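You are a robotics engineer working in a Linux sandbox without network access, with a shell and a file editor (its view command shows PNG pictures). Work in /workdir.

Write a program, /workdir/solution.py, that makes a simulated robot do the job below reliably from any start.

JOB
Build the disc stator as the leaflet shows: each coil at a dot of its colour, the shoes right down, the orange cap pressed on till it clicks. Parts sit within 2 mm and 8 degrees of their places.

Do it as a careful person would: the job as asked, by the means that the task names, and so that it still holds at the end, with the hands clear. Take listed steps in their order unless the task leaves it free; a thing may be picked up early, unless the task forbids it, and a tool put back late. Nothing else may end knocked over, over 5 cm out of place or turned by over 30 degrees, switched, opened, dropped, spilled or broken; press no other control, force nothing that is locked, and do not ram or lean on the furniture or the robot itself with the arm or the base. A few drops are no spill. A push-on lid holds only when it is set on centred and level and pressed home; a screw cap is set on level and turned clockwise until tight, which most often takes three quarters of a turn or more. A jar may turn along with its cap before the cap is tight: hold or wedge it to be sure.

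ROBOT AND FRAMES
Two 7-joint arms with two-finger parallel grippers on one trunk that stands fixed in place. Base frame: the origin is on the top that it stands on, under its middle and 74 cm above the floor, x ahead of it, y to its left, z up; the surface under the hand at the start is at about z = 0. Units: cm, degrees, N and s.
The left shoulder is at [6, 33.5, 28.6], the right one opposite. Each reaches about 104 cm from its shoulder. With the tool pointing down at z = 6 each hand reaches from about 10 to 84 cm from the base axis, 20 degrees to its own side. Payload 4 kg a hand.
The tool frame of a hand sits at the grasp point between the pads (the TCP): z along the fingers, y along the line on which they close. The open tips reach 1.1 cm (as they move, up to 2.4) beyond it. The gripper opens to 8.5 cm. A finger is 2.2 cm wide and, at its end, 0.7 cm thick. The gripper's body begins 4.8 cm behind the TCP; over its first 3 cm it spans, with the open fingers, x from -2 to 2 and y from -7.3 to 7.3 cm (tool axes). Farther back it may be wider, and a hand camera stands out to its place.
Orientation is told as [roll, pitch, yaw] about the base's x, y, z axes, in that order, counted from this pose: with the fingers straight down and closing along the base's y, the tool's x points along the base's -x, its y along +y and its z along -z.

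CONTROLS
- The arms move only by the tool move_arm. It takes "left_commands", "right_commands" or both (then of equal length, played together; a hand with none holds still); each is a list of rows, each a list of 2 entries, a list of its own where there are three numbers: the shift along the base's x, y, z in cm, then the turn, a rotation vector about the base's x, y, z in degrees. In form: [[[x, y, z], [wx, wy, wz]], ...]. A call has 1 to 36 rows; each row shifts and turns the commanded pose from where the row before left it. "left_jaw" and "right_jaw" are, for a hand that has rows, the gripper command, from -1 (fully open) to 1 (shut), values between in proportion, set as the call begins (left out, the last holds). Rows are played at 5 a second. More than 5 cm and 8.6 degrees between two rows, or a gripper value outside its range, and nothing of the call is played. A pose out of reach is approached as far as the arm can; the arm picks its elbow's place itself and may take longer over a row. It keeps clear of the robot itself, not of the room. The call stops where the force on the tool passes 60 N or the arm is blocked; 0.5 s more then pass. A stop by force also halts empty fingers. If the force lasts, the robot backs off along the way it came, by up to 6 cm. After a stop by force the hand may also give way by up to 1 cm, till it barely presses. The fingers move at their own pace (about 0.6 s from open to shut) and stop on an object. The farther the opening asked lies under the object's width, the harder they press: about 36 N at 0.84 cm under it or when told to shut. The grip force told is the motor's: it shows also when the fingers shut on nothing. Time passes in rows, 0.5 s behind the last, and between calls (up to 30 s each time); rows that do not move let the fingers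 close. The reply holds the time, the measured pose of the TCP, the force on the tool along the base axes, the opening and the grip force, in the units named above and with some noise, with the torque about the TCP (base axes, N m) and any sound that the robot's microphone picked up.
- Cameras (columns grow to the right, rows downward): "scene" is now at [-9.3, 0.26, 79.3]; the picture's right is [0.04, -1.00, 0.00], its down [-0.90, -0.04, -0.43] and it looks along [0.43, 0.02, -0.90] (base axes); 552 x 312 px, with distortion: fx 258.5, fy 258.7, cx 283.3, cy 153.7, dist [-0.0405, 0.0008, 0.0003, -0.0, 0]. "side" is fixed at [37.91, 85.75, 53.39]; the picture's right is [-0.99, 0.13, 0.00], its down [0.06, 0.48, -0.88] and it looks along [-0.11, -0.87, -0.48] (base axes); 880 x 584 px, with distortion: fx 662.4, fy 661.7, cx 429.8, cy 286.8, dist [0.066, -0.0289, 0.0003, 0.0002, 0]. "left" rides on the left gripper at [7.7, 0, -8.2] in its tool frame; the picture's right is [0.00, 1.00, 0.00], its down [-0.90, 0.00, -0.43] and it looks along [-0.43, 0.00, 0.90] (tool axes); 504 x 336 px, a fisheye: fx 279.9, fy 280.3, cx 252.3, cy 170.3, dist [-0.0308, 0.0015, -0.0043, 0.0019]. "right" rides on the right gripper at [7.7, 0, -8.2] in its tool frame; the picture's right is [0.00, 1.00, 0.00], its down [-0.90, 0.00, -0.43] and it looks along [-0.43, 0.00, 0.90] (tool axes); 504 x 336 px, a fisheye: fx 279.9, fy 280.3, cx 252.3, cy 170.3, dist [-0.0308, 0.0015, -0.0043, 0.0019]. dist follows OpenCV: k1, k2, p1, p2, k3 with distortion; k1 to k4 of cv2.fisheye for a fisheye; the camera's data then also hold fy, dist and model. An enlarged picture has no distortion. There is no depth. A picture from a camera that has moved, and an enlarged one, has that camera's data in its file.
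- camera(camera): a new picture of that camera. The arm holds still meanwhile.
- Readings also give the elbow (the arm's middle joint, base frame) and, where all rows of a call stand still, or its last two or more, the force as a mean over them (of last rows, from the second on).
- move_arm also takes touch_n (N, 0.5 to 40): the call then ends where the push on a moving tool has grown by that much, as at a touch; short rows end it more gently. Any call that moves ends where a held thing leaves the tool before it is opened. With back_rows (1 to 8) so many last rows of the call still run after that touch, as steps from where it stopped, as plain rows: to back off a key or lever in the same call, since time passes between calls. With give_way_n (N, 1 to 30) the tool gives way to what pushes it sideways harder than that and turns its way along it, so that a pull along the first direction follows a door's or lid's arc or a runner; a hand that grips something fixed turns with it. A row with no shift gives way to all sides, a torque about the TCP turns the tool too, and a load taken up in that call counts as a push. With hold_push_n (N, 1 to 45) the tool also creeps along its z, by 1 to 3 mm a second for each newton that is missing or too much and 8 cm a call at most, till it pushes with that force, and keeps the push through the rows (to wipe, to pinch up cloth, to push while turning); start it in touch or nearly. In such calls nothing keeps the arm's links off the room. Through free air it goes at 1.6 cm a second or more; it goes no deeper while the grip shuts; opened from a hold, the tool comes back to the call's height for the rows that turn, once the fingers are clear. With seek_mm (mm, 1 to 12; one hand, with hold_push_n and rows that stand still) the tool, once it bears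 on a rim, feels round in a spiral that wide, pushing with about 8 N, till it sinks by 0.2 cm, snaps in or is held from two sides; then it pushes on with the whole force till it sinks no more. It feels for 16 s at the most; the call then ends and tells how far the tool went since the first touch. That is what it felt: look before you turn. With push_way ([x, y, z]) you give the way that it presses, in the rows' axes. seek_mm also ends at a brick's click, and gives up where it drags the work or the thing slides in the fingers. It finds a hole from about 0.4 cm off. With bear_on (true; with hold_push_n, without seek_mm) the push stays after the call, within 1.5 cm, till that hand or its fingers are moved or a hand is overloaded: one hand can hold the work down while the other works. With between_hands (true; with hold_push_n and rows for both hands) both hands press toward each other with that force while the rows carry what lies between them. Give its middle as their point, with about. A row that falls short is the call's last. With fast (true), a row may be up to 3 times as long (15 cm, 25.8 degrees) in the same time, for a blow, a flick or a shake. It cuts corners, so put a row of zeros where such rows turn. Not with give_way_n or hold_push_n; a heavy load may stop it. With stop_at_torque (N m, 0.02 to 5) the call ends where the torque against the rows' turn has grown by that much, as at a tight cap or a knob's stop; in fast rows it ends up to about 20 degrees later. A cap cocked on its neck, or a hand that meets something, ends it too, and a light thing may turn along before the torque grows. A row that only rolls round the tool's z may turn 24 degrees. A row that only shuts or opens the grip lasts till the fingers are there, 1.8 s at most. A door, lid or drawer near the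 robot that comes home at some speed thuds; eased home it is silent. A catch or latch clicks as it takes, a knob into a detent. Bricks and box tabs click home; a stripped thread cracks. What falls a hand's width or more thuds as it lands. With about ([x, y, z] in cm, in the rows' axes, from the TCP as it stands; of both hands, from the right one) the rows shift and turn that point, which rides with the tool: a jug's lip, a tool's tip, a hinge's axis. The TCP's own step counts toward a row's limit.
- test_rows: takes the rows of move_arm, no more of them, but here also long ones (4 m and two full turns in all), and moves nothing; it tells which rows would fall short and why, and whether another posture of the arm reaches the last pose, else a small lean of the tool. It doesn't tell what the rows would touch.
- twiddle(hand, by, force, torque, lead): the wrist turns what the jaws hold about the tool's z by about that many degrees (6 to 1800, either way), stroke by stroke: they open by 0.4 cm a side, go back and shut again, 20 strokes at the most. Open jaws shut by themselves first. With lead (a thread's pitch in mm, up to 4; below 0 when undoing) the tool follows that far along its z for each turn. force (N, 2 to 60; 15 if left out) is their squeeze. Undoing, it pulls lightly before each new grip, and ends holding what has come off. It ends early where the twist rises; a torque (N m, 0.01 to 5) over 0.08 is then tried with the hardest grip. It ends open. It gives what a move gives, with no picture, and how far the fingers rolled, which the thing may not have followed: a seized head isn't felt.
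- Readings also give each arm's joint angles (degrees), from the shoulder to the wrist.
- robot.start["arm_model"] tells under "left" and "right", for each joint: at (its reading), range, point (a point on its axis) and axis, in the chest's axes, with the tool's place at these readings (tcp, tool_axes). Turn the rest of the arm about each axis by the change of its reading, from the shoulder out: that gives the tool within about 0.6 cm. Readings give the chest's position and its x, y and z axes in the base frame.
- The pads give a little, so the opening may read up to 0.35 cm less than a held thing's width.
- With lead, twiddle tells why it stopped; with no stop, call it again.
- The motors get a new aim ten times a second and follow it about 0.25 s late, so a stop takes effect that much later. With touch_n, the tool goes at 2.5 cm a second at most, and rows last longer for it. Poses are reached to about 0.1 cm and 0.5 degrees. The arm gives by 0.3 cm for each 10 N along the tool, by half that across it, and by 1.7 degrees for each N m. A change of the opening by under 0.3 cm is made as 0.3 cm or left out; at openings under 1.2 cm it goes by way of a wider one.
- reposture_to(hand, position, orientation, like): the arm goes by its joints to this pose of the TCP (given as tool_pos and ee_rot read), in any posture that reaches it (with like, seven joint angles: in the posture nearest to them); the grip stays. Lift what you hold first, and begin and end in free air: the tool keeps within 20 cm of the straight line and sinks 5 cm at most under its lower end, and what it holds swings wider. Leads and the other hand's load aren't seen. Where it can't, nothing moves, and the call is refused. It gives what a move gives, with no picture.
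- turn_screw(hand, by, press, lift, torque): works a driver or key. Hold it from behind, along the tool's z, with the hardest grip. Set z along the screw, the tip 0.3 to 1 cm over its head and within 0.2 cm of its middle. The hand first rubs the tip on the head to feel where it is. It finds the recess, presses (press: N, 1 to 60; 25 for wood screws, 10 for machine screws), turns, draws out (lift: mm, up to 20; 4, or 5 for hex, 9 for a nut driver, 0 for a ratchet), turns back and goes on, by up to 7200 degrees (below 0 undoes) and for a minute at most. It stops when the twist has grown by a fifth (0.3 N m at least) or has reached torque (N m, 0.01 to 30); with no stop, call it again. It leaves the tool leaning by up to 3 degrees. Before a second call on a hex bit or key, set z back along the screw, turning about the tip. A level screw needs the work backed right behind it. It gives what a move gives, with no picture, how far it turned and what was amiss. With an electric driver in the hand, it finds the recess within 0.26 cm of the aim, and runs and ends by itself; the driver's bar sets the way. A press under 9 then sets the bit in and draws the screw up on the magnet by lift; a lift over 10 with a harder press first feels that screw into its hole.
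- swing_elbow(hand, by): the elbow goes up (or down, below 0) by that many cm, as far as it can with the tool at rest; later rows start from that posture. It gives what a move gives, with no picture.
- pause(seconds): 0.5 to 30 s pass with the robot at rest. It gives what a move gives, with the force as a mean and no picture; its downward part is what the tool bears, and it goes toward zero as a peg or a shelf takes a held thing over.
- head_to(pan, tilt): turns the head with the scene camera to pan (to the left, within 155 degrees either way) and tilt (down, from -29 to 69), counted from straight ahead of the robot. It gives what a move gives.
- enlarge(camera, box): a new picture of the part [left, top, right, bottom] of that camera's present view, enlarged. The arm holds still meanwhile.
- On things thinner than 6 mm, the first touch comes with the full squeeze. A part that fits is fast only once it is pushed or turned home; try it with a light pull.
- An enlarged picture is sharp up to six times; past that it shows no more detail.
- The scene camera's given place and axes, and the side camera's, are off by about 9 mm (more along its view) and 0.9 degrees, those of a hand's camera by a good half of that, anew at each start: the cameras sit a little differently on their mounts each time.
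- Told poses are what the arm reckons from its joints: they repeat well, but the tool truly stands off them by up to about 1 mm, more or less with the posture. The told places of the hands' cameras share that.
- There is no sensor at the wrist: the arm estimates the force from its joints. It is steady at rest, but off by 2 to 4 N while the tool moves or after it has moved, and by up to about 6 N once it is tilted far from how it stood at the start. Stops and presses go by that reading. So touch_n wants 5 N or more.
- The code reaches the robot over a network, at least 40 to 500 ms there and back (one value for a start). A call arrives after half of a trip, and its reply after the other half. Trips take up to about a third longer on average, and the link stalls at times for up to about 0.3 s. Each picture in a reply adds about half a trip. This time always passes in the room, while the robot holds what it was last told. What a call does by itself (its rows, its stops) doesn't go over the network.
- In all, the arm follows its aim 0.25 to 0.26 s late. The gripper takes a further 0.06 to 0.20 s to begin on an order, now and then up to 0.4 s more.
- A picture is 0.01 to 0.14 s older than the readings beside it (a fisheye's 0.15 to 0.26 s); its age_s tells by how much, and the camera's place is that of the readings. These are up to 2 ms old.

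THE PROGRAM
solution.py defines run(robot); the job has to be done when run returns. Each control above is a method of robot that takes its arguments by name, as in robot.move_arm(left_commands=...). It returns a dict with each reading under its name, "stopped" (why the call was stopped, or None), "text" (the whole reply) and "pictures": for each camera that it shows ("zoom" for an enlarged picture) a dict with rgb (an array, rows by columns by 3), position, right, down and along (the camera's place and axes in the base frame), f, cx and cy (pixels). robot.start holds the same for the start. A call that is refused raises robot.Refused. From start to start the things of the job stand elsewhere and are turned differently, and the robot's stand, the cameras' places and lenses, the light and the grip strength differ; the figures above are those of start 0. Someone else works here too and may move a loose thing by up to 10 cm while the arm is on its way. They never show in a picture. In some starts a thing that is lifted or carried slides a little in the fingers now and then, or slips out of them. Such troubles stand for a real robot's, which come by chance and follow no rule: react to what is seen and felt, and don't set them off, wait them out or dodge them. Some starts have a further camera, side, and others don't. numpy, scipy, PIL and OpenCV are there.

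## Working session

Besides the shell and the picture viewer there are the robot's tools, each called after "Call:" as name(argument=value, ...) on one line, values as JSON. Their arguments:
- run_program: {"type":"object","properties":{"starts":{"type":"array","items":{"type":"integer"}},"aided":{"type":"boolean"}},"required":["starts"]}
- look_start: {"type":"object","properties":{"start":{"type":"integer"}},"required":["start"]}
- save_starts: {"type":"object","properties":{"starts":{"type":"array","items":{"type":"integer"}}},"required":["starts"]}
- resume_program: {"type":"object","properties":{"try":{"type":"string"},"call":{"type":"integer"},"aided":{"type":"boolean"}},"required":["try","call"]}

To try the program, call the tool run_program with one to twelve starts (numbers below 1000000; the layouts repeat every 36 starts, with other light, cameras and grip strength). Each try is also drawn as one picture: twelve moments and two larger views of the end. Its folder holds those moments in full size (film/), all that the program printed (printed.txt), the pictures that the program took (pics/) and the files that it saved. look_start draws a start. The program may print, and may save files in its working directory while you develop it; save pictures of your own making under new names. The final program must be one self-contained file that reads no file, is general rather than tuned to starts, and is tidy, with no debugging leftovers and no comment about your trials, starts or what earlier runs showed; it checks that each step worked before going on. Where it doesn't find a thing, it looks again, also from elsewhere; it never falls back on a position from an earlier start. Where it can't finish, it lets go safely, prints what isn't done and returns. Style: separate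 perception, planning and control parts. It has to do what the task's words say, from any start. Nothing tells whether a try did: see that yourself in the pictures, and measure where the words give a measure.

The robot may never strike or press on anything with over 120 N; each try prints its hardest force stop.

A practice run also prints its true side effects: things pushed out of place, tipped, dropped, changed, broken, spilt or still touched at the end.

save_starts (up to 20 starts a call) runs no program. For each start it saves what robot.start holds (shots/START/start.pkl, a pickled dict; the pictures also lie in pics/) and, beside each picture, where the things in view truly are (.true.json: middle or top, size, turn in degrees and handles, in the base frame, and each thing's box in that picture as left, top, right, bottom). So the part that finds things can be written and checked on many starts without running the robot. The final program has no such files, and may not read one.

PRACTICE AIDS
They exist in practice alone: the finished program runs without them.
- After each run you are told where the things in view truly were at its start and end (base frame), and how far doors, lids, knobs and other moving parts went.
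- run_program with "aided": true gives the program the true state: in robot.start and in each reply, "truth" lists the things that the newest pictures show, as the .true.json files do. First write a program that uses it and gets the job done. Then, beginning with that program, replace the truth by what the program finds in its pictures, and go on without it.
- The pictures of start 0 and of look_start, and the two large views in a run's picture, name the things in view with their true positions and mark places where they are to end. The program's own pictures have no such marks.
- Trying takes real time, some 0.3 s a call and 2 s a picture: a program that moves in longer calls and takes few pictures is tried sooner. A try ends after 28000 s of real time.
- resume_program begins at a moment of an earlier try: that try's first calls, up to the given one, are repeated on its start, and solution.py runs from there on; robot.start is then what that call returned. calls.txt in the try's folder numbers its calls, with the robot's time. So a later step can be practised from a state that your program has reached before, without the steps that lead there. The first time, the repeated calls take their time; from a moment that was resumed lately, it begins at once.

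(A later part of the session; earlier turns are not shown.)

```bash
cd /workdir; cat src/s0* src/s1* src/s2*
```

```text
"""Builds the disc stator: disc, six coils, six pole shoes, connection ring, lock cap.

The parts are found with the head and hand cameras and measured by fitting their
outlines to the pictures. Each is taken from above, aligned with the yoke in one
picture that shows both, lowered by touch and checked. A part that lies badly is
first stood upright on a free spot. Units are cm, degrees and N; poses are 4 x 4.
"""
import contextlib
import itertools
from dataclasses import dataclass
from functools import cached_property, partial

import cv2
import numpy as np
from scipy.optimize import least_squares
from scipy.spatial import Delaunay
from scipy.spatial.transform import Rotation

# =============================================================================
# Geometry
# =============================================================================

X, Y, Z = np.eye(3)
TOOL_DOWN = np.diag([-1.0, 1.0, -1.0])
HANDS = ("left", "right")


def turn(axis, degrees):
    """Rotation matrices about a unit axis, for one angle or an array of them."""
    angle = np.radians(np.asarray(degrees, float))[..., None, None]
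    k = np.cross(np.eye(3), np.asarray(axis, float))
    return np.eye(3) + np.sin(angle) * k + (1 - np.cos(angle)) * (k @ k)


def spin(vector):
    """Rotation matrices of rotation vectors."""
    return Rotation.from_rotvec(vector, degrees=True).as_matrix()


def spin_of(rotation):
    """Rotation vectors of rotation matrices."""
    return Rotation.from_matrix(rotation).as_rotvec(degrees=True)


def make_pose(position=(0, 0, 0), rotation=np.eye(3)):
    position = np.asarray(position, float)
    pose = np.zeros(np.broadcast_shapes(position.shape[:-1], rotation.shape[:-2]) + (4, 4))
    pose[..., :3, :3], pose[..., :3, 3], pose[..., 3, 3] = rotation, position, 1
    return pose


def flat_pose(x, y, z=0.0, yaw=0.0):
    return make_pose((x, y, z), turn(Z, yaw))


def shifted(pose, shift):
    """The pose moved along the base axes."""
    return make_pose(pose[..., :3, 3] + shift, pose[..., :3, :3])


def inverse(pose):
    return np.linalg.inv(pose)


def carry(pose, points):
    """Points given in the pose's frame, told in the frame around it."""
    return points @ np.swapaxes(pose[..., :3, :3], -1, -2) + pose[..., None, :3, 3]


def unit(vector):
    return vector / np.maximum(np.linalg.norm(vector, axis=-1, keepdims=True), 1e-9)


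def wrap(degrees):
    return (degrees + 180) % 360 - 180


def yaw_of(pose):
    return np.degrees(np.arctan2(pose[..., 1, 0], pose[..., 0, 0]))


def tilt_of(pose):
    return np.degrees(np.arccos(np.clip(pose[..., 2, 2], -1, 1)))


def distance(a, b):
    """Distance between two poses or points, seen from above."""
    a, b = (np.asarray(v)[:2, 3] if np.ndim(v) == 2 else np.asarray(v)[:2] for v in (a, b))
    return float(np.linalg.norm(a - b))


def angle_between(a, b):
    return float(np.linalg.norm(spin_of(a[:3, :3] @ b[:3, :3].T)))


def grid(reach, step):
    """Level shifts that cover a round patch."""
    line = np.arange(-np.floor(reach / step), np.floor(reach / step) + 1) * step
    shifts = np.array([(x, y, 0.0) for x in line for y in line])
    return shifts[np.linalg.norm(shifts, axis=1) <= reach + 1e-6]


# =============================================================================
# The things of the job
# =============================================================================

FLANK = 24.0            # slant of the flanks of teeth, coils and shoes
TOOTH_RADIUS = 4.2
TOOTH_TOP = 3.9
POST_TOP = 5.3
PLATE_TOP = 1.4
DOT_RADIUS = 6.6
TRAY_TOP = 1.6
TRAY_FLOOR = 0.4
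SLOTS = [flat_pose(0, 0, 0, 60 * k) @ flat_pose(TOOTH_RADIUS, 0) for k in range(6)]
COIL_COLOURS = ("red", "yellow", "blue")
# Kinds of lines: an edge, an edge that has others close beside it, the middle of a copper track.
PLAIN, CROWDED, TRACK = range(3)


def circle(radius, corners=24):
    return radius * turn(Z, np.arange(corners) * 360 / corners)[:, :2, 0]


def oblong(half_x, half_y):
    return np.array([(1, -1), (1, 1), (-1, 1), (-1, -1)]) * (half_x, half_y)


def wedge(half_depth, half_width, corner):
    """A trapezoid with round corners and its wide side toward +x."""
    slant = np.radians(FLANK)
    outline = []
    for x, first, last, count in ((1, 0, 90 + FLANK, 6), (-1, 90 + FLANK, 180, 4)):
        x *= half_depth - corner
        y = half_width + x * np.tan(slant) - corner / np.cos(slant)
        outline.append((x, y) + corner * turn(Z, np.linspace(first, last, count))[:, :2, 0])
    half = np.vstack(outline)
    return np.vstack([half, half[::-1] * (1, -1)])


def placed(outline, pose):
    return outline @ pose[:2, :2].T + pose[:2, 3]


def along_outline(outline, step):
    """Evenly spread points of a counter-clockwise outline, and its outward normals there."""
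    sides = np.roll(outline, -1, 0) - outline
    ends = np.cumsum(np.linalg.norm(sides, axis=1))
    count = max(8, round(ends[-1] / step))
    at = (np.arange(count) + 0.5) * ends[-1] / count
    k = np.searchsorted(ends, at)
    way = unit(sides[k])
    return outline[k] + sides[k] - way * (ends[k] - at)[:, None], way[:, ::-1] * (1, -1)


def clip_rays(normals, offsets, start, way):
    """The stretch of each ray start + t * way that lies behind all the planes."""
    room, rate = offsets - start @ normals.T, way @ normals.T
    t = room / np.where(np.abs(rate) < 1e-9, 1e-9, rate)
    return np.where(rate < -1e-9, t, -np.inf).max(-1), np.where(rate < -1e-9, np.inf, t).min(-1)


def walls(outline):
    normals = unit(np.roll(outline, -1, 0) - outline)[:, ::-1] * (1, -1)
    return normals, (normals * outline).sum(1)


@dataclass
class Prism:
    """An upright block with a convex outline and convex holes."""
    outline: np.ndarray
    bottom: float
    top: float
    holes: tuple = ()
    foot: bool = True       # whether its lower edges show
    head: bool = True       # whether its upper edges show
    sides: bool = False     # whether the contours of its wall show
    bevel: float = 0.0
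    coat: str = ""          # the paint of its wall, where that and its top differ from the rest
    kind: int = PLAIN       # of its outer edges

    def rims(self):
        """Its level edges that show: outline, whether their wall faces outward, height, way of their face."""
        for shows, z, up in ((self.head, self.top, 1), (self.foot, self.bottom, -1)):
            if shows:
                yield self.outline, 1, z - self.bevel * (up > 0), up
                yield from ((hole, -1, z, up) for hole in self.holes)

    def edges(self, step):
        """Rows of: point, direction, the normals of its two faces, how plain it is when both show, its kind."""
        for outline, outward, z, up in self.rims():
            for point, (x, y) in zip(*along_outline(outline, step)):
                yield *point, z, -y, x, 0, outward * x, outward * y, 0, 0, 0, up, 0.4, self.kind if outward > 0 else PLAIN
        normals = walls(self.outline)[0]
        for z in np.arange(self.bottom + step, self.top - step / 2, step) if self.sides else ():
            for corner, after, before in zip(self.outline, normals, np.roll(normals, 1, 0)):
                yield *corner, z, 0, 0, 1, *after, 0, *before, 0, 0.0, PLAIN

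    def skin(self, paint, inset):
        """Rows of: a point on one of its faces, the normal there, the paint there."""
        for point, normal in zip(*along_outline(self.outline, 0.5)):
            if self.head and not self.coat:
                yield (*(point - inset * normal), self.top), Z, paint
            if self.foot:
                yield (*(point - inset * normal), self.bottom), -Z, paint
            yield (*point, (self.top + self.bottom) / 2), (*(0.5 * min(1, self.top - self.bottom) * normal), 0), \
                self.coat or paint

    def blocks(self, start, way):
        """Whether rays of unit direction run through its material."""
        near, far = clip_rays(*walls(self.outline), start[..., :2], way[..., :2])
        heights = np.array([self.top - self.bevel, -self.bottom])
        low, high = clip_rays(np.array([Z, -Z]), heights, start, way)
        near, far = np.maximum(np.maximum(near, low), 0), np.minimum(far, high)
        depth = far - near
        for hole in self.holes:
            low, high = clip_rays(*walls(hole), start[..., :2], way[..., :2])
            depth = depth - np.maximum(np.minimum(far, high) - np.maximum(near, low), 0)
        return depth > 0.02


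@dataclass(eq=False)
class Shape:
    """A rigid thing; its frame stands under its middle when it is upright."""
    name: str
    paint: str
    prisms: list
    step: float = 0.25              # spacing of the edge points
    period: float = 360.0           # the turn after which it looks the same; 0 if round
    marks: tuple = ()               # flat outlines, each with its height
    tracks: tuple = ()              # the middle lines of copper tracks, likewise
    topples: tuple = ()             # other ways to lie: (direction, angle) of the tilt
    pinch: float = 0.0              # height down to which the finger tips take it
    grip: Prism = None              # where they take it, if not by its first prism
    reversible: bool = False        # whether it is the same upside down

    def __post_init__(self):
        rows = [row for prism in self.prisms for row in prism.edges(self.step)]
        for lines, step, kind in ((self.marks, self.step / 2, PLAIN), (self.tracks, self.step * 2, TRACK)):
            rows += [(*point, z, -y, x, 0, *Z, *Z, 1, kind)
                     for outline, z in lines for point, (x, y) in zip(*along_outline(outline, step))]
        self.points, self.tangents, *self.faces, traits = np.split(np.array(rows, float), [3, 6, 9, 12], 1)
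        self.crease, self.kinds = traits.T
        skin = [row for prism in self.prisms for row in prism.skin(self.paint, 0.8 * min(self.step, 1))]
        self.skin, self.skin_normals, self.skin_paints = map(np.array, zip(*skin))
        self.corners = np.array([(*c, z) for p in self.prisms for c in p.outline for z in (p.bottom, p.top)])
        self.grip = self.grip or self.prisms[0]
        self.widest = max(self.grip, *self.prisms, key=lambda prism: prism.outline.max())
        self.half = np.abs(self.corners).max(0)[:2]
        self.inner = np.linalg.norm(self.points[:, :2], axis=1) < min(1.5, 0.87 * self.half.min())
        self.height = self.corners[:, 2].max()
        self.middle = Z * self.height / 2
        self.radius = np.linalg.norm(self.corners - self.middle, axis=1).max()

    def blocks(self, start, way):
        return np.any([prism.blocks(start, way) for prism in self.prisms], axis=0)

    def edge_weights(self, eye):
        """How plainly each edge point shows from eyes in its own frame: 0 hidden, 1 on its contour."""
        way = unit(eye[..., None, :] - self.points)
        one, other = ((way * normals).sum(-1) > 0 for normals in self.faces)
        weights = np.where(one & other, self.crease, 1.0) * (one | other)
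        facing = np.nonzero(weights)
        weights[facing] *= ~self.blocks(self.points[facing[-1]], way[facing])
        return weights

    def lying(self, rotation, x, y, floor=0.0):
        """Its poses with these rotations, on a floor, with its middle over a point."""
        low = (self.corners @ np.swapaxes(rotation, -1, -2))[..., 2].min(-1)
        position = (x, y, floor) - (rotation @ self.middle) * (1, 1, 0) - low[..., None] * Z
        return make_pose(position, rotation)

    def tilted(self, directions, angle, step):
        """Its rotations with a tilt toward some of its own directions, at all yaws."""
        yaws = turn(Z, np.arange(0, 360 if self.period or angle < 180 else 1, step))
        return np.concatenate([yaws @ turn(turn(Z, direction) @ Y, angle) for direction in directions])

    @cached_property
    def rests(self):
        """For each way in which it can rest, the upright first: its rotations, finely enough for a first match."""
        upright = turn(Z, np.arange(0, max(self.period, 1), min(12.0, 36.0 / self.radius)))
        return [upright] + [self.tilted([direction], angle, 12) for direction, angle in self.topples]

    @cached_property
    def leanings(self):
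        """The same for the ways in which it may lean on other things."""
        angles = (14,) if self.radius > 5 else (18, 36, 54, 72) if self.reversible else (18, 36, 72, 90, 115, 150)
        return [self.tilted(np.arange(0, max(self.period, 1), 45), angle, 18) for angle in angles]


SHOE_PLATE = wedge(1.32, 1.8, 0.905)
SIDES = (0, 90 + FLANK, 180, 270 - FLANK)

YOKE = Shape("yoke", "plain", [
    Prism(circle(6.98, 48), 0.6, PLATE_TOP, foot=False),
    Prism(circle(0.955), PLATE_TOP, POST_TOP, foot=False, bevel=0.08),
    *[Prism(placed(wedge(0.89, 1.277, 0.52), slot), PLATE_TOP, TOOTH_TOP,
            (placed(wedge(0.533, 0.888, 0.18), slot),), foot=False, bevel=0.03) for slot in SLOTS]],
    step=0.4, period=60,
    marks=[(circle(0.375) + DOT_RADIUS * slot[:2, 0], PLATE_TOP) for slot in SLOTS])
NEST = Shape("nest", "plain", [Prism(oblong(7.85, 8.7), 0, 0.6, foot=False)], step=1.0, period=180,
             marks=[(circle(6.98, 48), PLATE_TOP)])
COVER = Shape("stator's room", "plain", [Prism(circle(7.5), 0, 4.0)], step=5)
TRAY = Shape("tray", "beige", [Prism(oblong(5.7, 8.4), 0, TRAY_TOP), Prism(oblong(5.7, 9.9), 0, TRAY_FLOOR)],
             step=1.0, marks=[(SHOE_PLATE + (x, y), 2.1) for x in (-2.55, 3.45) for y in (-5.5, 0, 5.5)])
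DISC = Shape("insulating disc", "plain", [
    Prism(circle(1.49), 0.25, 1.4, (circle(0.985),), foot=False),
    Prism(circle(6.05, 48), 0, 0.25, [placed(wedge(0.933, 1.326, 0.563), slot) for slot in SLOTS], foot=False)],
    step=0.4, period=60, pinch=0.55)
FLANGE, BORE = wedge(1.62, 2.08, 1.25), (wedge(0.968, 1.387, 0.624),)
COILS = {colour: Shape(f"{colour} coil", colour, [
    Prism(FLANGE, 2.0, 2.2, BORE, foot=False), Prism(FLANGE, 0, 0.2, BORE, head=False),
    Prism(wedge(1.52, 1.97, 1.15), 0.2, 2.0, BORE, foot=False, head=False, sides=True, coat="orange")],
    topples=[(side, 90) for side in SIDES[:3]], pinch=1.25, grip=Prism(FLANGE, 0, 2.2), reversible=True)
    for colour in COIL_COLOURS}
SHOE = Shape("pole shoe", "grey", [
    Prism(SHOE_PLATE, 1.16, 1.8, sides=True, bevel=0.09), Prism(wedge(0.47, 0.82, 0.03), 0, 1.16, sides=True)],
    topples=[(side, 52) for side in SIDES] + [(0, 180)], pinch=1.2)
RING = Shape("connection ring", "green", [
    Prism(circle(1.41), 0.1, 1.3, (circle(1.0),), foot=False, sides=True),
    Prism(circle(2.41, 48), 0, 0.25, (circle(1.03),), coat="green", kind=CROWDED)],
    step=0.2, period=0, tracks=[(circle(radius, 48), 0.26) for radius in (1.64, 1.91, 2.18)],
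    topples=[(0, 180)], pinch=0.65)
CAP = Shape("lock cap", "orange", [
    Prism(circle(1.455), 0, 1.2, (circle(0.97),), head=False, sides=True),
    Prism(circle(1.31), 1.2, 1.5, foot=False, bevel=0.04)],
    step=0.2, period=0, topples=[(0, 90), (0, 180)], pinch=0.6, grip=Prism(circle(1.44), 0, 1.5))
PARTS = [DISC, *COILS.values(), SHOE, RING, CAP]
< truncated lines 329-445 >
...return np.array([cv2.Sobel(smooth, cv2.CV_32F, k, 1 - k, scale=1 / 8) for k in (1, 0)])

    fine = slopes(0.6)
    (xx, yy), xy = np.square(fine).sum(3), (fine[0] * fine[1]).sum(2)
    energy = xx + yy + 1e-6
    sharp = np.minimum(energy, np.square(fine - slopes(3.0)).sum((0, 3)))
    grain = np.clip(np.percentile(sharp[::3, ::3], 30), 0.1, 4)
    strength = sharp / (sharp + 9 * grain) / energy
    return np.dstack([(xx - yy) * strength, 2 * xy * strength]).astype(np.float32)


def doubled(ways):
    """The (cos 2a, sin 2a) of unit vectors."""
    return np.stack([ways[..., 0] ** 2 - ways[..., 1] ** 2, 2 * ways[..., 0] * ways[..., 1]], -1)


def sample(image, pixels):
    pixels = np.clip(pixels, -1e4, 1e4).astype(np.float32)
    values = cv2.remap(image, pixels.reshape(len(pixels), -1, 2), None, cv2.INTER_LINEAR,
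                       borderMode=cv2.BORDER_REPLICATE)
    return values.reshape(*pixels.shape[:-1], -1)


class View:
    """A picture and the camera that took it."""

    def __init__(self, picture, tint, correction=np.eye(4), tool=None, screens=(), away=np.inf):
        axes = Rotation.from_matrix(np.transpose([picture[k] for k in ("right", "down", "along")]))
        self.told = make_pose(picture["position"], axes.as_matrix())
        self.pose = correction @ self.told
        rgb = np.asarray(picture["rgb"], np.float32) / tint
        shrink = min(1.0, FINEST * away / picture["f"])
        self.size = np.rint(np.array(rgb.shape[1::-1]) * shrink).astype(int)
        self.rgb = cv2.GaussianBlur(cv2.resize(rgb, self.size, interpolation=cv2.INTER_AREA), (0, 0), 0.7)
        shrink = self.size / rgb.shape[1::-1]
        self.focal = shrink * (picture["f"], picture.get("fy", picture["f"]))
        self.centre = shrink * (picture["cx"] + 0.5, picture["cy"] + 0.5) - 0.5
        self.fisheye = picture.get("model") == "fisheye"
        self.dist = np.asarray(picture.get("dist", np.zeros(5)))
        self.tool = tool            # the pose of the hand that carries the camera
        self.screens = screens      # that hand's fingers
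        self.backdrop = None        # the stator, where loose parts are looked for on it

    @property
    def eye(self):
        return self.pose[:3, 3]

    @cached_property
    def edges(self):
        return edge_field(self.rgb)

    def bend(self, flat):
        """The lens's effect on ideal picture coordinates."""
        r = np.maximum(np.linalg.norm(flat, axis=-1, keepdims=True), 1e-9)
        if self.fisheye:
            angle = np.arctan(r)
            return flat * angle / r * np.polyval([*self.dist[3::-1], 1], angle ** 2)
        return flat * np.polyval([self.dist[1], self.dist[0], 1], np.minimum(r, 2.5) ** 2)

    def project(self, points):
        local = (points - self.eye) @ self.pose[:3, :3]
        return self.bend(local[..., :2] / np.maximum(local[..., 2:], 1e-3)) * self.focal + self.centre

    def on_level(self, pixels, z):
        """Where the rays through pixels meet a level plane."""
        bent = flat = (np.asarray(pixels, float) - self.centre) / self.focal
        for _ in range(30):
            flat = flat + bent - self.bend(flat)
        rays = np.concatenate([flat, np.ones_like(flat[..., :1])], -1) @ self.pose[:3, :3].T
        return self.eye + rays * (z - self.eye[2]) / np.minimum(rays[..., 2:], -1e-3)

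    def shows(self, points, border=3):
        pixels = self.project(points)
        return np.all((pixels > border) & (pixels < self.size - 1 - border), axis=-1)

    def clear(self, points, others=()):
        """Which points are in the picture and not behind a finger or one of the other things."""
        clear = self.shows(points)
        for thing in (*self.screens, *others):
            clear &= ~thing.hides(points, self.eye)
        return clear

    def scale(self, point):
        """Pixels to a centimetre at a point."""
        return self.focal[0] / np.linalg.norm(point - self.eye)

    def colours(self, pixels):
        return sample(self.rgb, pixels)

    def plan_view(self, centre, half, cell):
        """The picture laid on the level plane through centre: colours and points, x along the columns."""
        line = np.arange(-half, half + 1) * cell
        points = centre + np.stack([*np.meshgrid(line, line), np.zeros((len(line),) * 2)], -1)
        blur = 0.45 * np.sqrt(max((cell * self.scale(centre)) ** 2 - 1, 0.1))
        return sample(cv2.GaussianBlur(self.rgb, (0, 0), blur), self.project(points)), points

    def copper(self, pixels, normals):
        """How much redder each place is than the places to either side."""
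        here, *beside = (self.colours(pixels + shift * normals) for shift in (0, -2.5, 2.5))
        return (here - np.mean(beside, axis=0)) @ (1, -1, 0)

    def edges_near(self, pixels, normals, reach, tracks):
        """The plainest edge or track along each normal: how far off it lies, and its strength from 0 to 1."""
        steps = np.arange(-reach - 1.5, reach + 1.6, 0.5)
        line = pixels[:, None] + steps[:, None] * normals[:, None]
        aside = (normals[:, ::-1] * (1, -1))[:, None]
        profile = np.mean([self.colours(line + k * aside) for k in (-1.5, 0, 1.5)], axis=0)
        slope, steps = np.linalg.norm(profile[:, 2:] - profile[:, :-2], axis=2), steps[1:-1]
        if tracks.any():
            slope[tracks] = np.maximum(self.copper(line[tracks, 1:-1], normals[tracks, None]), 0)
        low, peak, high = slope[:, :-2], slope[:, 1:-1], slope[:, 2:]
        strength = peak / (peak + 5) * ((peak >= low) & (peak > high))
        offsets = steps[1:-1] + 0.25 * (low - high) / np.minimum(low - 2 * peak + high, -1e-6)
        best = np.argmax(strength ** 2 * np.exp(-0.5 * (steps[1:-1] / reach) ** 2), axis=1)
        rows = np.arange(len(pixels))
        return np.clip(offsets[rows, best], -reach - 1, reach + 1), strength[rows, best]


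@dataclass
class Trace:
    """A thing's edge points, and where one picture shows them."""
    view: View
    points: np.ndarray      # in the thing's frame
    pixels: np.ndarray
    normals: np.ndarray
    weights: np.ndarray

    def misses(self, pose):
        return ((self.view.project(carry(pose, self.points)) - self.pixels) * self.normals).sum(1)


def outline_in(view, thing, others):
    """The edge points of a thing that a view should show: indices, weights, pixels, normals there."""
    shape, pose = thing.shape, thing.pose
    points = carry(pose, shape.points)
    weights = shape.edge_weights(carry(inverse(pose), view.eye[None])[0]) * view.clear(points, others)
    seen = np.flatnonzero(weights)
    pixels = view.project(points[seen])
    way = unit(view.project(points[seen] + 0.01 * shape.tangents[seen] @ pose[:3, :3].T) - pixels)
    return seen, weights[seen], pixels, way[:, ::-1] * (1, -1)


def trace(view, thing, others, reach):
    seen, weights, pixels, normals = outline_in(view, thing, others)
    kinds = thing.shape.kinds[seen]
    offsets, strength = view.edges_near(pixels, normals, reach, kinds == TRACK) if len(seen) else np.zeros((2, 0))
    if reach > max(1.5, 0.11 * view.scale(thing.middle)):
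        weights *= kinds == PLAIN
    return Trace(view, thing.shape.points[seen], pixels + offsets[:, None] * normals, normals, weights * strength)


def fit(views, thing, slack, others=(), axes=np.eye(3), reach=0.3):
    """The thing, moved so that its edges meet those in the pictures.

    slack tells how far it may plausibly shift along and turn about the axes.
    """
    def moved(change):
        rotation = spin(axes @ change[3:])
        return make_pose(thing.middle + axes @ change[:3], rotation) @ shifted(thing.pose, -thing.middle)

    change, nudges = np.zeros(6), np.diag([0.01] * 3 + [0.2] * 3)
    stiffness = np.diag(1 / np.square(slack))
    if not thing.shape.period:
        axis = thing.pose[:3, 2] @ axes
        stiffness[3:, 3:] += 100 * np.outer(axis, axis)
    for share in (1.0, 0.7, 0.45, 0.3, 0.15, 0.0):
        now = Thing(thing.shape, moved(change))
        reaches = [max(1.5, share * reach * view.scale(now.middle)) for view in views]
        traces = [trace(view, now, others, pixels) for view, pixels in zip(views, reaches)]
        weights = np.concatenate([t.weights for t in traces])
        noise = np.concatenate([np.full(len(t.weights), 0.4 * pixels) for t, pixels in zip(traces, reaches)])

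        def misses(change):
            return np.concatenate([t.misses(moved(change)) for t in traces]) / noise

        slopes = np.transpose([(misses(change + nudge) - misses(change)) / nudge.sum() for nudge in nudges])
        for _ in range(4):
            miss = misses(change)
            weighted = slopes.T * (0.25 * weights / (1 + miss ** 2))
            change = change - np.linalg.solve(weighted @ slopes + stiffness, weighted @ miss + stiffness @ change)
    found = Thing(thing.shape, moved(change))
    scores, amounts = np.transpose([support(view, found, others) for view in views])
    found.score, found.evidence = scores.min(), scores @ np.sqrt(amounts)
    return found


def agreements(view, pixels, normals, play):
    """How plainly a picture shows an edge across each normal, within some pixels of its place."""
    shifts = np.linspace(-play, play, 2 * int(np.ceil(play / 1.2)) + 1)
    places = pixels[:, None] + shifts[:, None] * normals[:, None]
    along = (normals[:, ::-1] * (1, -1))[:, None]
    field = np.mean([sample(view.edges, places + k * along) for k in (-1.5, 0, 1.5)], axis=0)
    return (field * doubled(normals)[:, None]).sum(2).max(1)


def support(view, thing, others=()):
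    """How well a picture bears out a thing's edges, from 0 to 1, and how much of them it shows.

    A small thing has to be borne out on all sides, in all directions, and by its inner lines too.
    """
    seen, weights, pixels, normals = outline_in(view, thing, others)
    if len(seen) < 10:
        return 0.0, 0.0
    agreement = agreements(view, pixels, normals, max(0.7, 0.035 * view.scale(thing.middle)))
    tracks = (thing.shape.kinds[seen] == TRACK) * (view.scale(thing.middle) > 16)
    agreement[tracks] = np.clip(view.copper(pixels, normals) / 10, 0, 1)[tracks]
    score = agreement @ weights / weights.sum()
    if thing.shape.radius < 5:
        ways = turn(Z, np.arange(0, 360, 30))[:, :2, 0]
        for sectors in (np.maximum(ways @ unit(pixels - view.project(thing.middle)).T, 0), ways @ normals.T):
            sectors = sectors ** 6 * weights + 1e-9
            levels = np.maximum(sectors @ agreement / sectors.sum(1), 0)
            score = min(score, 1 / np.average(1 / (levels + 0.15), weights=np.sqrt(sectors.sum(1))) - 0.15)
        inner = thing.shape.inner[seen] * (thing.shape is not SHOE or tilt_of(thing.pose) > 135)
        for group in (inner * weights, tracks * weights):
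            if group.sum() > 4:
                score = min(score, 0.12 + agreement @ group / group.sum())
    whole = thing.shape.edge_weights(carry(inverse(thing.pose), view.eye[None])[0]).sum()
    return score * min(1, weights.sum() / (0.6 * whole)), weights.sum()


def painted(view, thing, others=()):
    """The share of a thing's faces that has the right paint."""
    shape = thing.shape
    points, normals = carry(thing.pose, shape.skin), shape.skin_normals @ thing.pose[:3, :3].T
    weights = np.maximum((unit(view.eye - points) * normals).sum(1), 0) * view.clear(points, [thing, *others])
    colours = view.colours(view.project(points))
    like = sum(likeness(colours, paint) * (shape.skin_paints == paint) for paint in set(shape.skin_paints))
    own = shape.skin_paints == shape.paint
    return float(min(like @ weights / (weights.sum() + 0.01), 2 * (like * own) @ weights / (own @ weights + 0.01)))


class Backdrop:
    """The edges of known things in a view, which a part that lies on these things would hide."""

    def __init__(self, view, things):
        self.eye, rows = view.eye, [np.zeros((0, 5))]
        for thing in things:
            seen, weights, pixels, normals = outline_in(view, thing, [other for other in things if other is not thing])
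            if len(seen):
                rows.append(np.column_stack([carry(thing.pose, thing.shape.points[seen]), weights * thing.shape.step,
                                             agreements(view, pixels, normals, 0.1 * view.scale(thing.middle))]))
        self.points, self.lengths, self.plainness = np.split(np.vstack(rows), [3, 4], 1)

    def shows_through(self, thing):
        """How plainly the edges behind a thing show all the same, from 0 to 1."""
        hidden = thing.hides(self.points, self.eye)
        return float((self.lengths * self.plainness)[hidden].sum() / (self.lengths[hidden].sum() + 0.5))


def smoothness(view, thing):
    """How free a thing's picture is of edges that are not its own, from 0 to 1."""
    pixels = outline_in(view, thing, ())[2]
    if len(pixels) < 10:
        return 0.0
    centre = view.project(thing.middle)
    inside = np.concatenate([centre + share * (pixels - centre) for share in (0.2, 0.4, 0.6, 0.8)])
    apart = np.linalg.norm(inside[:, None] - pixels, axis=2).min(1) > 2 + 0.15 * view.scale(thing.middle)
    strength = np.linalg.norm(sample(view.edges, inside), axis=1)
    return float(1 - np.square(strength) @ apart / (apart.sum() + 10))


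def guesses(view, shape, centre, reach, rotations, floor, count):
    """The poses near a point, in the given rotations, whose edges best match a picture."""
    centre = np.array([*centre[:2], floor + shape.height / 2])
    cell = max(1.0 / view.scale(centre), shape.radius / 30)
    poses = shape.lying(rotations, *centre[:2], floor)
    weights = shape.edge_weights(carry(inverse(poses), view.eye[None])[:, 0])

    def laid_flat(points):
        rays = carry(poses, points) - view.eye
        return (view.eye + rays * (centre[2] - view.eye[2]) / rays[..., 2:] - centre)[..., :2] / cell

    flat = laid_flat(shape.points)
    way = unit(laid_flat(shape.points + 0.01 * shape.tangents) - flat)
    facing = -doubled(way) * (weights / np.sqrt(weights.sum(1, keepdims=True)))[..., None]
    half, steps = int(np.abs(flat).max()) + 2, int(reach / cell) + 1
    colours, points = view.plan_view(centre, half + steps, cell)
    field = cv2.GaussianBlur(edge_field(colours), (0, 0), 0.8) * view.shows(points)[..., None]
    best, which = np.full((2 * steps + 1,) * 2, -1.0, np.float32), np.zeros((2 * steps + 1,) * 2, int)
    for k, spots in enumerate(np.rint(flat).astype(int) + half):
        pattern = np.zeros((2 * half + 1, 2 * half + 1, 2), np.float32)
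        np.add.at(pattern, (spots[:, 1], spots[:, 0]), facing[k])
        scores = cv2.matchTemplate(field, pattern, cv2.TM_CCORR)
        which[scores > best] = k
        best = np.maximum(best, scores)
    peaks = np.argwhere(best >= cv2.dilate(best, np.ones((5, 5))))
    peaks = peaks[np.argsort(-best[tuple(peaks.T)])[:count]]
    return [shifted(poses[which[row, column]], ((column - steps) * cell, (row - steps) * cell, 0))
            for row, column in peaks]
```

```bash
cd /workdir; cat src/s8*
```

```text
# =============================================================================
# The job
# =============================================================================

STEPS = [[DISC], list(COILS.values()), [SHOE], [RING], [CAP]]
PATIENCE = 30           # rounds without progress after which the job is given up


def persist(step, times=3):
    """Does a step, and does it again after a setback."""
    for _ in range(times - 1):
        with contextlib.suppress(Setback):
            return step()
    return step()


class Planner:
    """Chooses what to take next, with which hand, and where to bring it."""

    def __init__(self, bench, mover):
        self.bench, self.mover = bench, mover

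    def price(self, plan):
        return plan.cost + 15 * (plan.hand != self.mover.hand) + 45 * (not plan.seats)

    def fitting(self, thing, but):
        seats = [self.bench.yoke.pose @ seat for seat in self.bench.seats(thing.shape)]
        plans = [plan_fitting(self.mover.space(hand, but), hand, thing, seats) for hand in HANDS]
        return min(filter(None, plans), key=self.price, default=None)

    def free_spots(self, thing, count):
        """Roomy places within easy reach, and what each costs."""
        spots, space = self.bench.spots(), self.mover.space("left", [thing])
        footprint = np.insert(grid(thing.shape.radius, 0.8) + 0.3 * Z, 3, 0, axis=1)
        gaps = space.gaps(make_pose(spots), footprint, space.blocks)
        reach = np.array([np.linalg.norm((spots - arm.shoulder)[:, :2], axis=1)
                          for arm in self.mover.body.linkages.values()])
        costs = np.maximum(0, np.abs(reach - 45) - 15).sum(0) + 0.1 * np.linalg.norm(spots - thing.middle, axis=1)
        costs += np.where(gaps > 0.7, 8 * (4 - gaps), np.inf)
        order = np.argsort(costs)[:count]
        return spots[order], costs[order]

    def shifting(self, thing):
        """A plan to stand a thing where it can be taken from above, or at least to lay it down less tilted."""
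        spots, costs = self.free_spots(thing, 12)
        for _ in range(4):
            plans = [plan_shifting(self.mover.space(hand, [thing]), hand, thing, spots, costs) for hand in HANDS]
            plan = min(filter(None, plans), key=self.price, default=None)
            if plan is None:
                return None
            standing = Thing(thing.shape, Thing(thing.shape, plan.goal).levelled([0]))
            onward = self.fitting(standing, [thing])
            plan.cost += onward.cost if onward else 100
            if onward or not standing.upright:
                break
            costs[np.linalg.norm((spots - standing.middle)[:, :2], axis=1) < 4] += 100
        return plan

    def laying(self):
        """Where to set the held part down."""
        mover = self.mover
        thing = Thing(mover.load.shape, mover.tool @ mover.load.pose)
        goal, cost = plan_laying(mover.space(mover.hand), thing, mover.tool, mover.grip, *self.free_spots(thing, 20))
        if cost == np.inf:
            raise Failure(f"there is no place to set the {thing.shape.name} down")
        return goal

    def plan(self, thing):
        plans = [self.fitting(thing, [thing])]
        if not plans[0] or self.price(plans[0]) > 65:
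            plans.append(self.shifting(thing))
        return min(filter(None, plans), key=self.price, default=None)

    def choose(self, things):
        """A part that has just failed once or is in the way on the stator, or else the easiest and surest."""
        def trouble(thing):
            plan = self.fitting(thing, [thing])
            doubt = 200 * max(0, 0.55 - thing.score) + (-200 if thing.setbacks == 1 else 90 * thing.setbacks)
            return (self.price(plan) if plan else 100) + doubt - 250 * self.bench.on_stator(thing.middle)

        return min(things, key=trouble)


class Job:
    def __init__(self, robot):
        self.body, self.bench = Body(robot), Bench()
        self.mover = Mover(self.body, self.bench)
        self.scout = Scout(self.body, self.bench, self.mover)
        self.planner = Planner(self.bench, self.mover)

    def carry_out(self):
        try:
            self.prepare()
            for shapes in STEPS:
                self.complete(shapes)
        except (Setback, Failure) as trouble:
            print(f"Stopped: {trouble}.")
        self.withdraw()
        missing = [f"{self.bench.missing(shape)} x {shape.name}" for shape in PARTS if self.bench.missing(shape)]
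        print(f"Not fitted: {', '.join(missing)}." if missing else "The stator is built.")

    def withdraw(self):
        """Puts down whatever is still held, and takes the hand clear."""
        mover = self.mover
        with contextlib.suppress(Setback):
            if mover.load:
                mover.feel((shifted(mover.tool, -mover.tool[2, 3] * Z), 0.45))
                mover.let_go(mover.grip + TIGHT_PLAY)
                mover.back_off(STAND_OFF)
        with contextlib.suppress(Setback):
            mover.park()

    def prepare(self):
        """Gets the arms out of the way, looks round, and calibrates both hands' cameras on the bare yoke."""
        scout, linkages = self.scout, self.body.linkages
        for step in (self.mover.unfold, scout.find_fixtures, partial(scout.survey, PARTS)):
            persist(step)
        first = (self.bench.known([DISC]) or [self.bench.yoke])[0].middle
        for hand in sorted(HANDS, key=lambda hand: -distance(linkages[hand].shoulder, first)):
            with contextlib.suppress(Setback):
                persist(partial(scout.use, hand))

    def complete(self, shapes):
        """Fits all parts of one step of the leaflet."""
        bench, rounds = self.bench, 0
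        if SHOE in shapes and (sites := [bench.tray] if bench.tray else bench.known(shapes)):
            with contextlib.suppress(Setback):
                self.scout.scan(shapes, sites[0].middle)
        while wanted := [shape for shape in shapes if bench.missing(shape)]:
            count = len(bench.built)
            try:
                self.advance(wanted)
            except Setback as setback:
                print(f"Trying again: {setback}.")
                if isinstance(setback, Dropped):
                    bench.lost.append(setback.thing)
                    self.mover.lift(4)
            rounds += 1
            if len(bench.built) > count:
                self.mover.forgive()
                rounds = 0
            elif rounds > PATIENCE:
                raise Failure("too many setbacks in a row")

    def advance(self, wanted):
        """Does the next thing: frees the hand, looks for what went astray, or handles a part."""
        bench = self.bench
        if self.mover.load:
            self.set_down(self.planner.laying())
        elif bench.lost:
            self.scout.look_for(bench.lost.pop())
        else:
            self.scout.search(wanted)
            self.handle(self.planner.choose(bench.known(wanted)))

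    def approach(self, thing):
        """Measures a part from two places and ends with the fingers short of it: the plan, and the grasp."""
        mover, scout = self.mover, self.scout
        plan, looked = self.planner.plan(thing), None
        for _ in range(5):
            if plan:
                scout.use(plan.hand)
            if looked != (mover.hand or ""):
                like = plan and make_pose(rotation=turn(Z, 70 * (thing.setbacks - 1))) @ plan.grasp
                view, options = scout.inspect(thing, like, [plan.hand] if plan else HANDS)
                plan, looked = self.planner.plan(thing), mover.hand
                continue
            if plan is None:
                raise Setback(f"no way was found to take the {thing.shape.name}")
            grip = inverse(thing.pose) @ plan.grasp
            mover.travel(plan.grasp @ flat_pose(0, 0, -STAND_OFF), plan.width + plan.play)
            scout.confirm(thing, view, options)
            grasp = thing.pose @ grip
            if np.linalg.norm((grasp - plan.grasp)[:3, 3]) < 0.7 and angle_between(grasp, plan.grasp) < 9:
                return plan, grasp
            plan = self.planner.plan(thing)
        raise Setback(f"the {thing.shape.name} could not be measured")

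    def handle(self, thing):
        """Takes a part and fits it, or moves it to where it can be taken better."""
        bench, mover = self.bench, self.mover
        thing.setbacks += 1
        if thing.setbacks > 3 and thing.score < 0.5:
            return bench.refute(thing)
        seat = bench.seat_near(thing)
        if seat is not None and thing.setbacks % 2:
            self.scout.look_at(thing.middle, 17, opening=5.0)
            bench.loose.remove(thing)
            return self.settle(thing.shape, seat, thing.setbacks)
        plan, grasp = self.approach(thing)
        mover.take(thing, grasp, plan.width, plan.play)
        bench.loose.remove(thing)
        bench.vacated.append(thing.middle)
        self.body.clicks = 0
        mover.pull_out(max(2.5, bench.on_stator(thing.middle) * (POST_TOP + 1 - thing.pose[2, 3])))
        if not plan.seats:
            return self.set_down(plan.goal)
        seat = min(bench.seats(thing.shape), key=lambda seat: np.abs(bench.yoke.pose @ seat - plan.goal).sum())
        self.fit_in(seat)
        return self.settle(thing.shape, seat)

    def set_down(self, goal):
        mover = self.mover
        shape = mover.load.shape
        mover.travel(shifted(goal, 2.5 * Z) @ inverse(mover.load.pose))
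        self.scout.measure_load()
        tool = goal @ inverse(mover.load.pose)
        mover.feel((shifted(tool, 0.8 * Z), 0.45), (shifted(tool, -0.4 * Z), 0.12))
        mover.let_go(mover.grip + FINGER_PLAY)
        mover.back_off(STAND_OFF)
        self.bench.loose.append(Thing(shape, Thing(shape, goal).levelled([0]), doubt=0.2))

    def fit_in(self, seat):
        """Lines the held part up with its seat, lowers it by touch and lets go."""
        bench, mover = self.bench, self.mover
        shape = mover.load.shape
        entry = (TOOTH_TOP if shape.period == 360 else POST_TOP) - seat[2, 3]
        lowest, enough = {RING: (0.7, 0.95), CAP: (0.1, 0.8)}.get(shape, (-0.3, 0.3))

        def tool_at(height):
            return shifted(bench.yoke.pose @ seat, height * Z) @ inverse(mover.load.pose)

        def gap():
            return (mover.tool @ mover.load.pose)[2, 3] - (bench.yoke.pose @ seat)[2, 3]

        mover.travel(tool_at(entry + 1.5))
        self.scout.measure_hover(seat)
        for _ in range(3):
            mover.slide(tool_at(entry + 0.5))
            self.scout.measure_hover(seat)
            mover.feel((tool_at(entry + 0.3), 0.1), (tool_at(entry - 0.3), 0.1),
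                       (tool_at(max(lowest + 0.05, 0.35)), 0.3), (tool_at(lowest), 0.12))
            print("GAP", shape.name, round(gap(), 2), "entry", round(entry, 2))
            touch = gap()
            if touch > enough:
                mover.wiggle()
                print("GAP after seek", round(gap(), 2))
            if gap() <= enough or gap() <= min(enough + 0.4, touch - 0.5):
                mover.let_go(mover.grip + TIGHT_PLAY)
                return mover.lift(4.5)
            mover.lift(entry + 0.5 - gap(), 0.5)
        mover.lift(1.5)
        raise Setback(f"the {shape.name} does not go in")

    def push_home(self, shape, seat):
        """Presses a part down with the finger tips; the cap harder and harder, till it clicks."""
        mover, clicks = self.mover, self.body.clicks
        opening = 0.0 if shape in (SHOE, CAP) else 2.2
        top = self.bench.yoke.pose @ seat @ flat_pose(0, 0, shape.height + finger_reach(opening))
        poses = top @ make_pose(rotation=turn(Z, range(90, 450, 180 if shape.period == 360 else 15)) @ TOOL_DOWN)
        costs = mover.space(mover.hand).costs(shifted(poses, 4 * Z), hand_balls(opening))
        pose = poses[np.argmin(costs + [0.1 * angle_between(pose, mover.tool) for pose in poses])]
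        mover.travel(shifted(pose, 3.5 * Z), opening)
        mover.feel((shifted(pose, 1.5 * Z), 0.45), (shifted(pose, -0.3 * Z), 0.2))
        print("GAP touch", round(mover.tool[2, 3] - pose[2, 3], 2))
        for force in (15, 25, 35, 45) if shape is CAP else (15,):
            if self.body.clicks == clicks:
                mover.press(force)
                print("GAP press", force, self.body.clicks, round(mover.tool[2, 3] - pose[2, 3], 2))
        mover.lift(4)
        mover.slide(shifted(pose, 3.5 * Z), opening=5.0)

    def settle(self, shape, seat, setbacks=0):
        """Makes sure that a part is right down in its seat; if it is not, it counts as loose again."""
        bench, pushed = self.bench, shape is CAP
        try:
            if pushed:
                self.push_home(shape, seat)
            while True:
                part = self.scout.measure_seated(shape, seat)
                offset = inverse(bench.yoke.pose @ seat) @ part.pose
                print("GAP seated", round(part.score, 2), offset[:3, 3].round(2), spin_of(offset[:3, :3]).round(1))
                height, tilt = (0.3, 5) if pushed else (0.15, 2.5)
                down = part.score > 0.3 and offset[2, 3] < height and tilt_of(offset) < tilt
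                if self.body.clicks if shape is CAP else down:
                    return bench.built.append(Thing(shape, seat))
                if pushed or part.score < 0.3 or offset[2, 3] > 1.0:
                    raise Setback(f"the {shape.name} is not down in its seat")
                pushed = True
                self.push_home(shape, seat)
        except Setback:
            bench.loose.append(Thing(shape, bench.yoke.pose @ seat, setbacks=setbacks))
            raise


def run(robot):
    Job(robot).carry_out()
```

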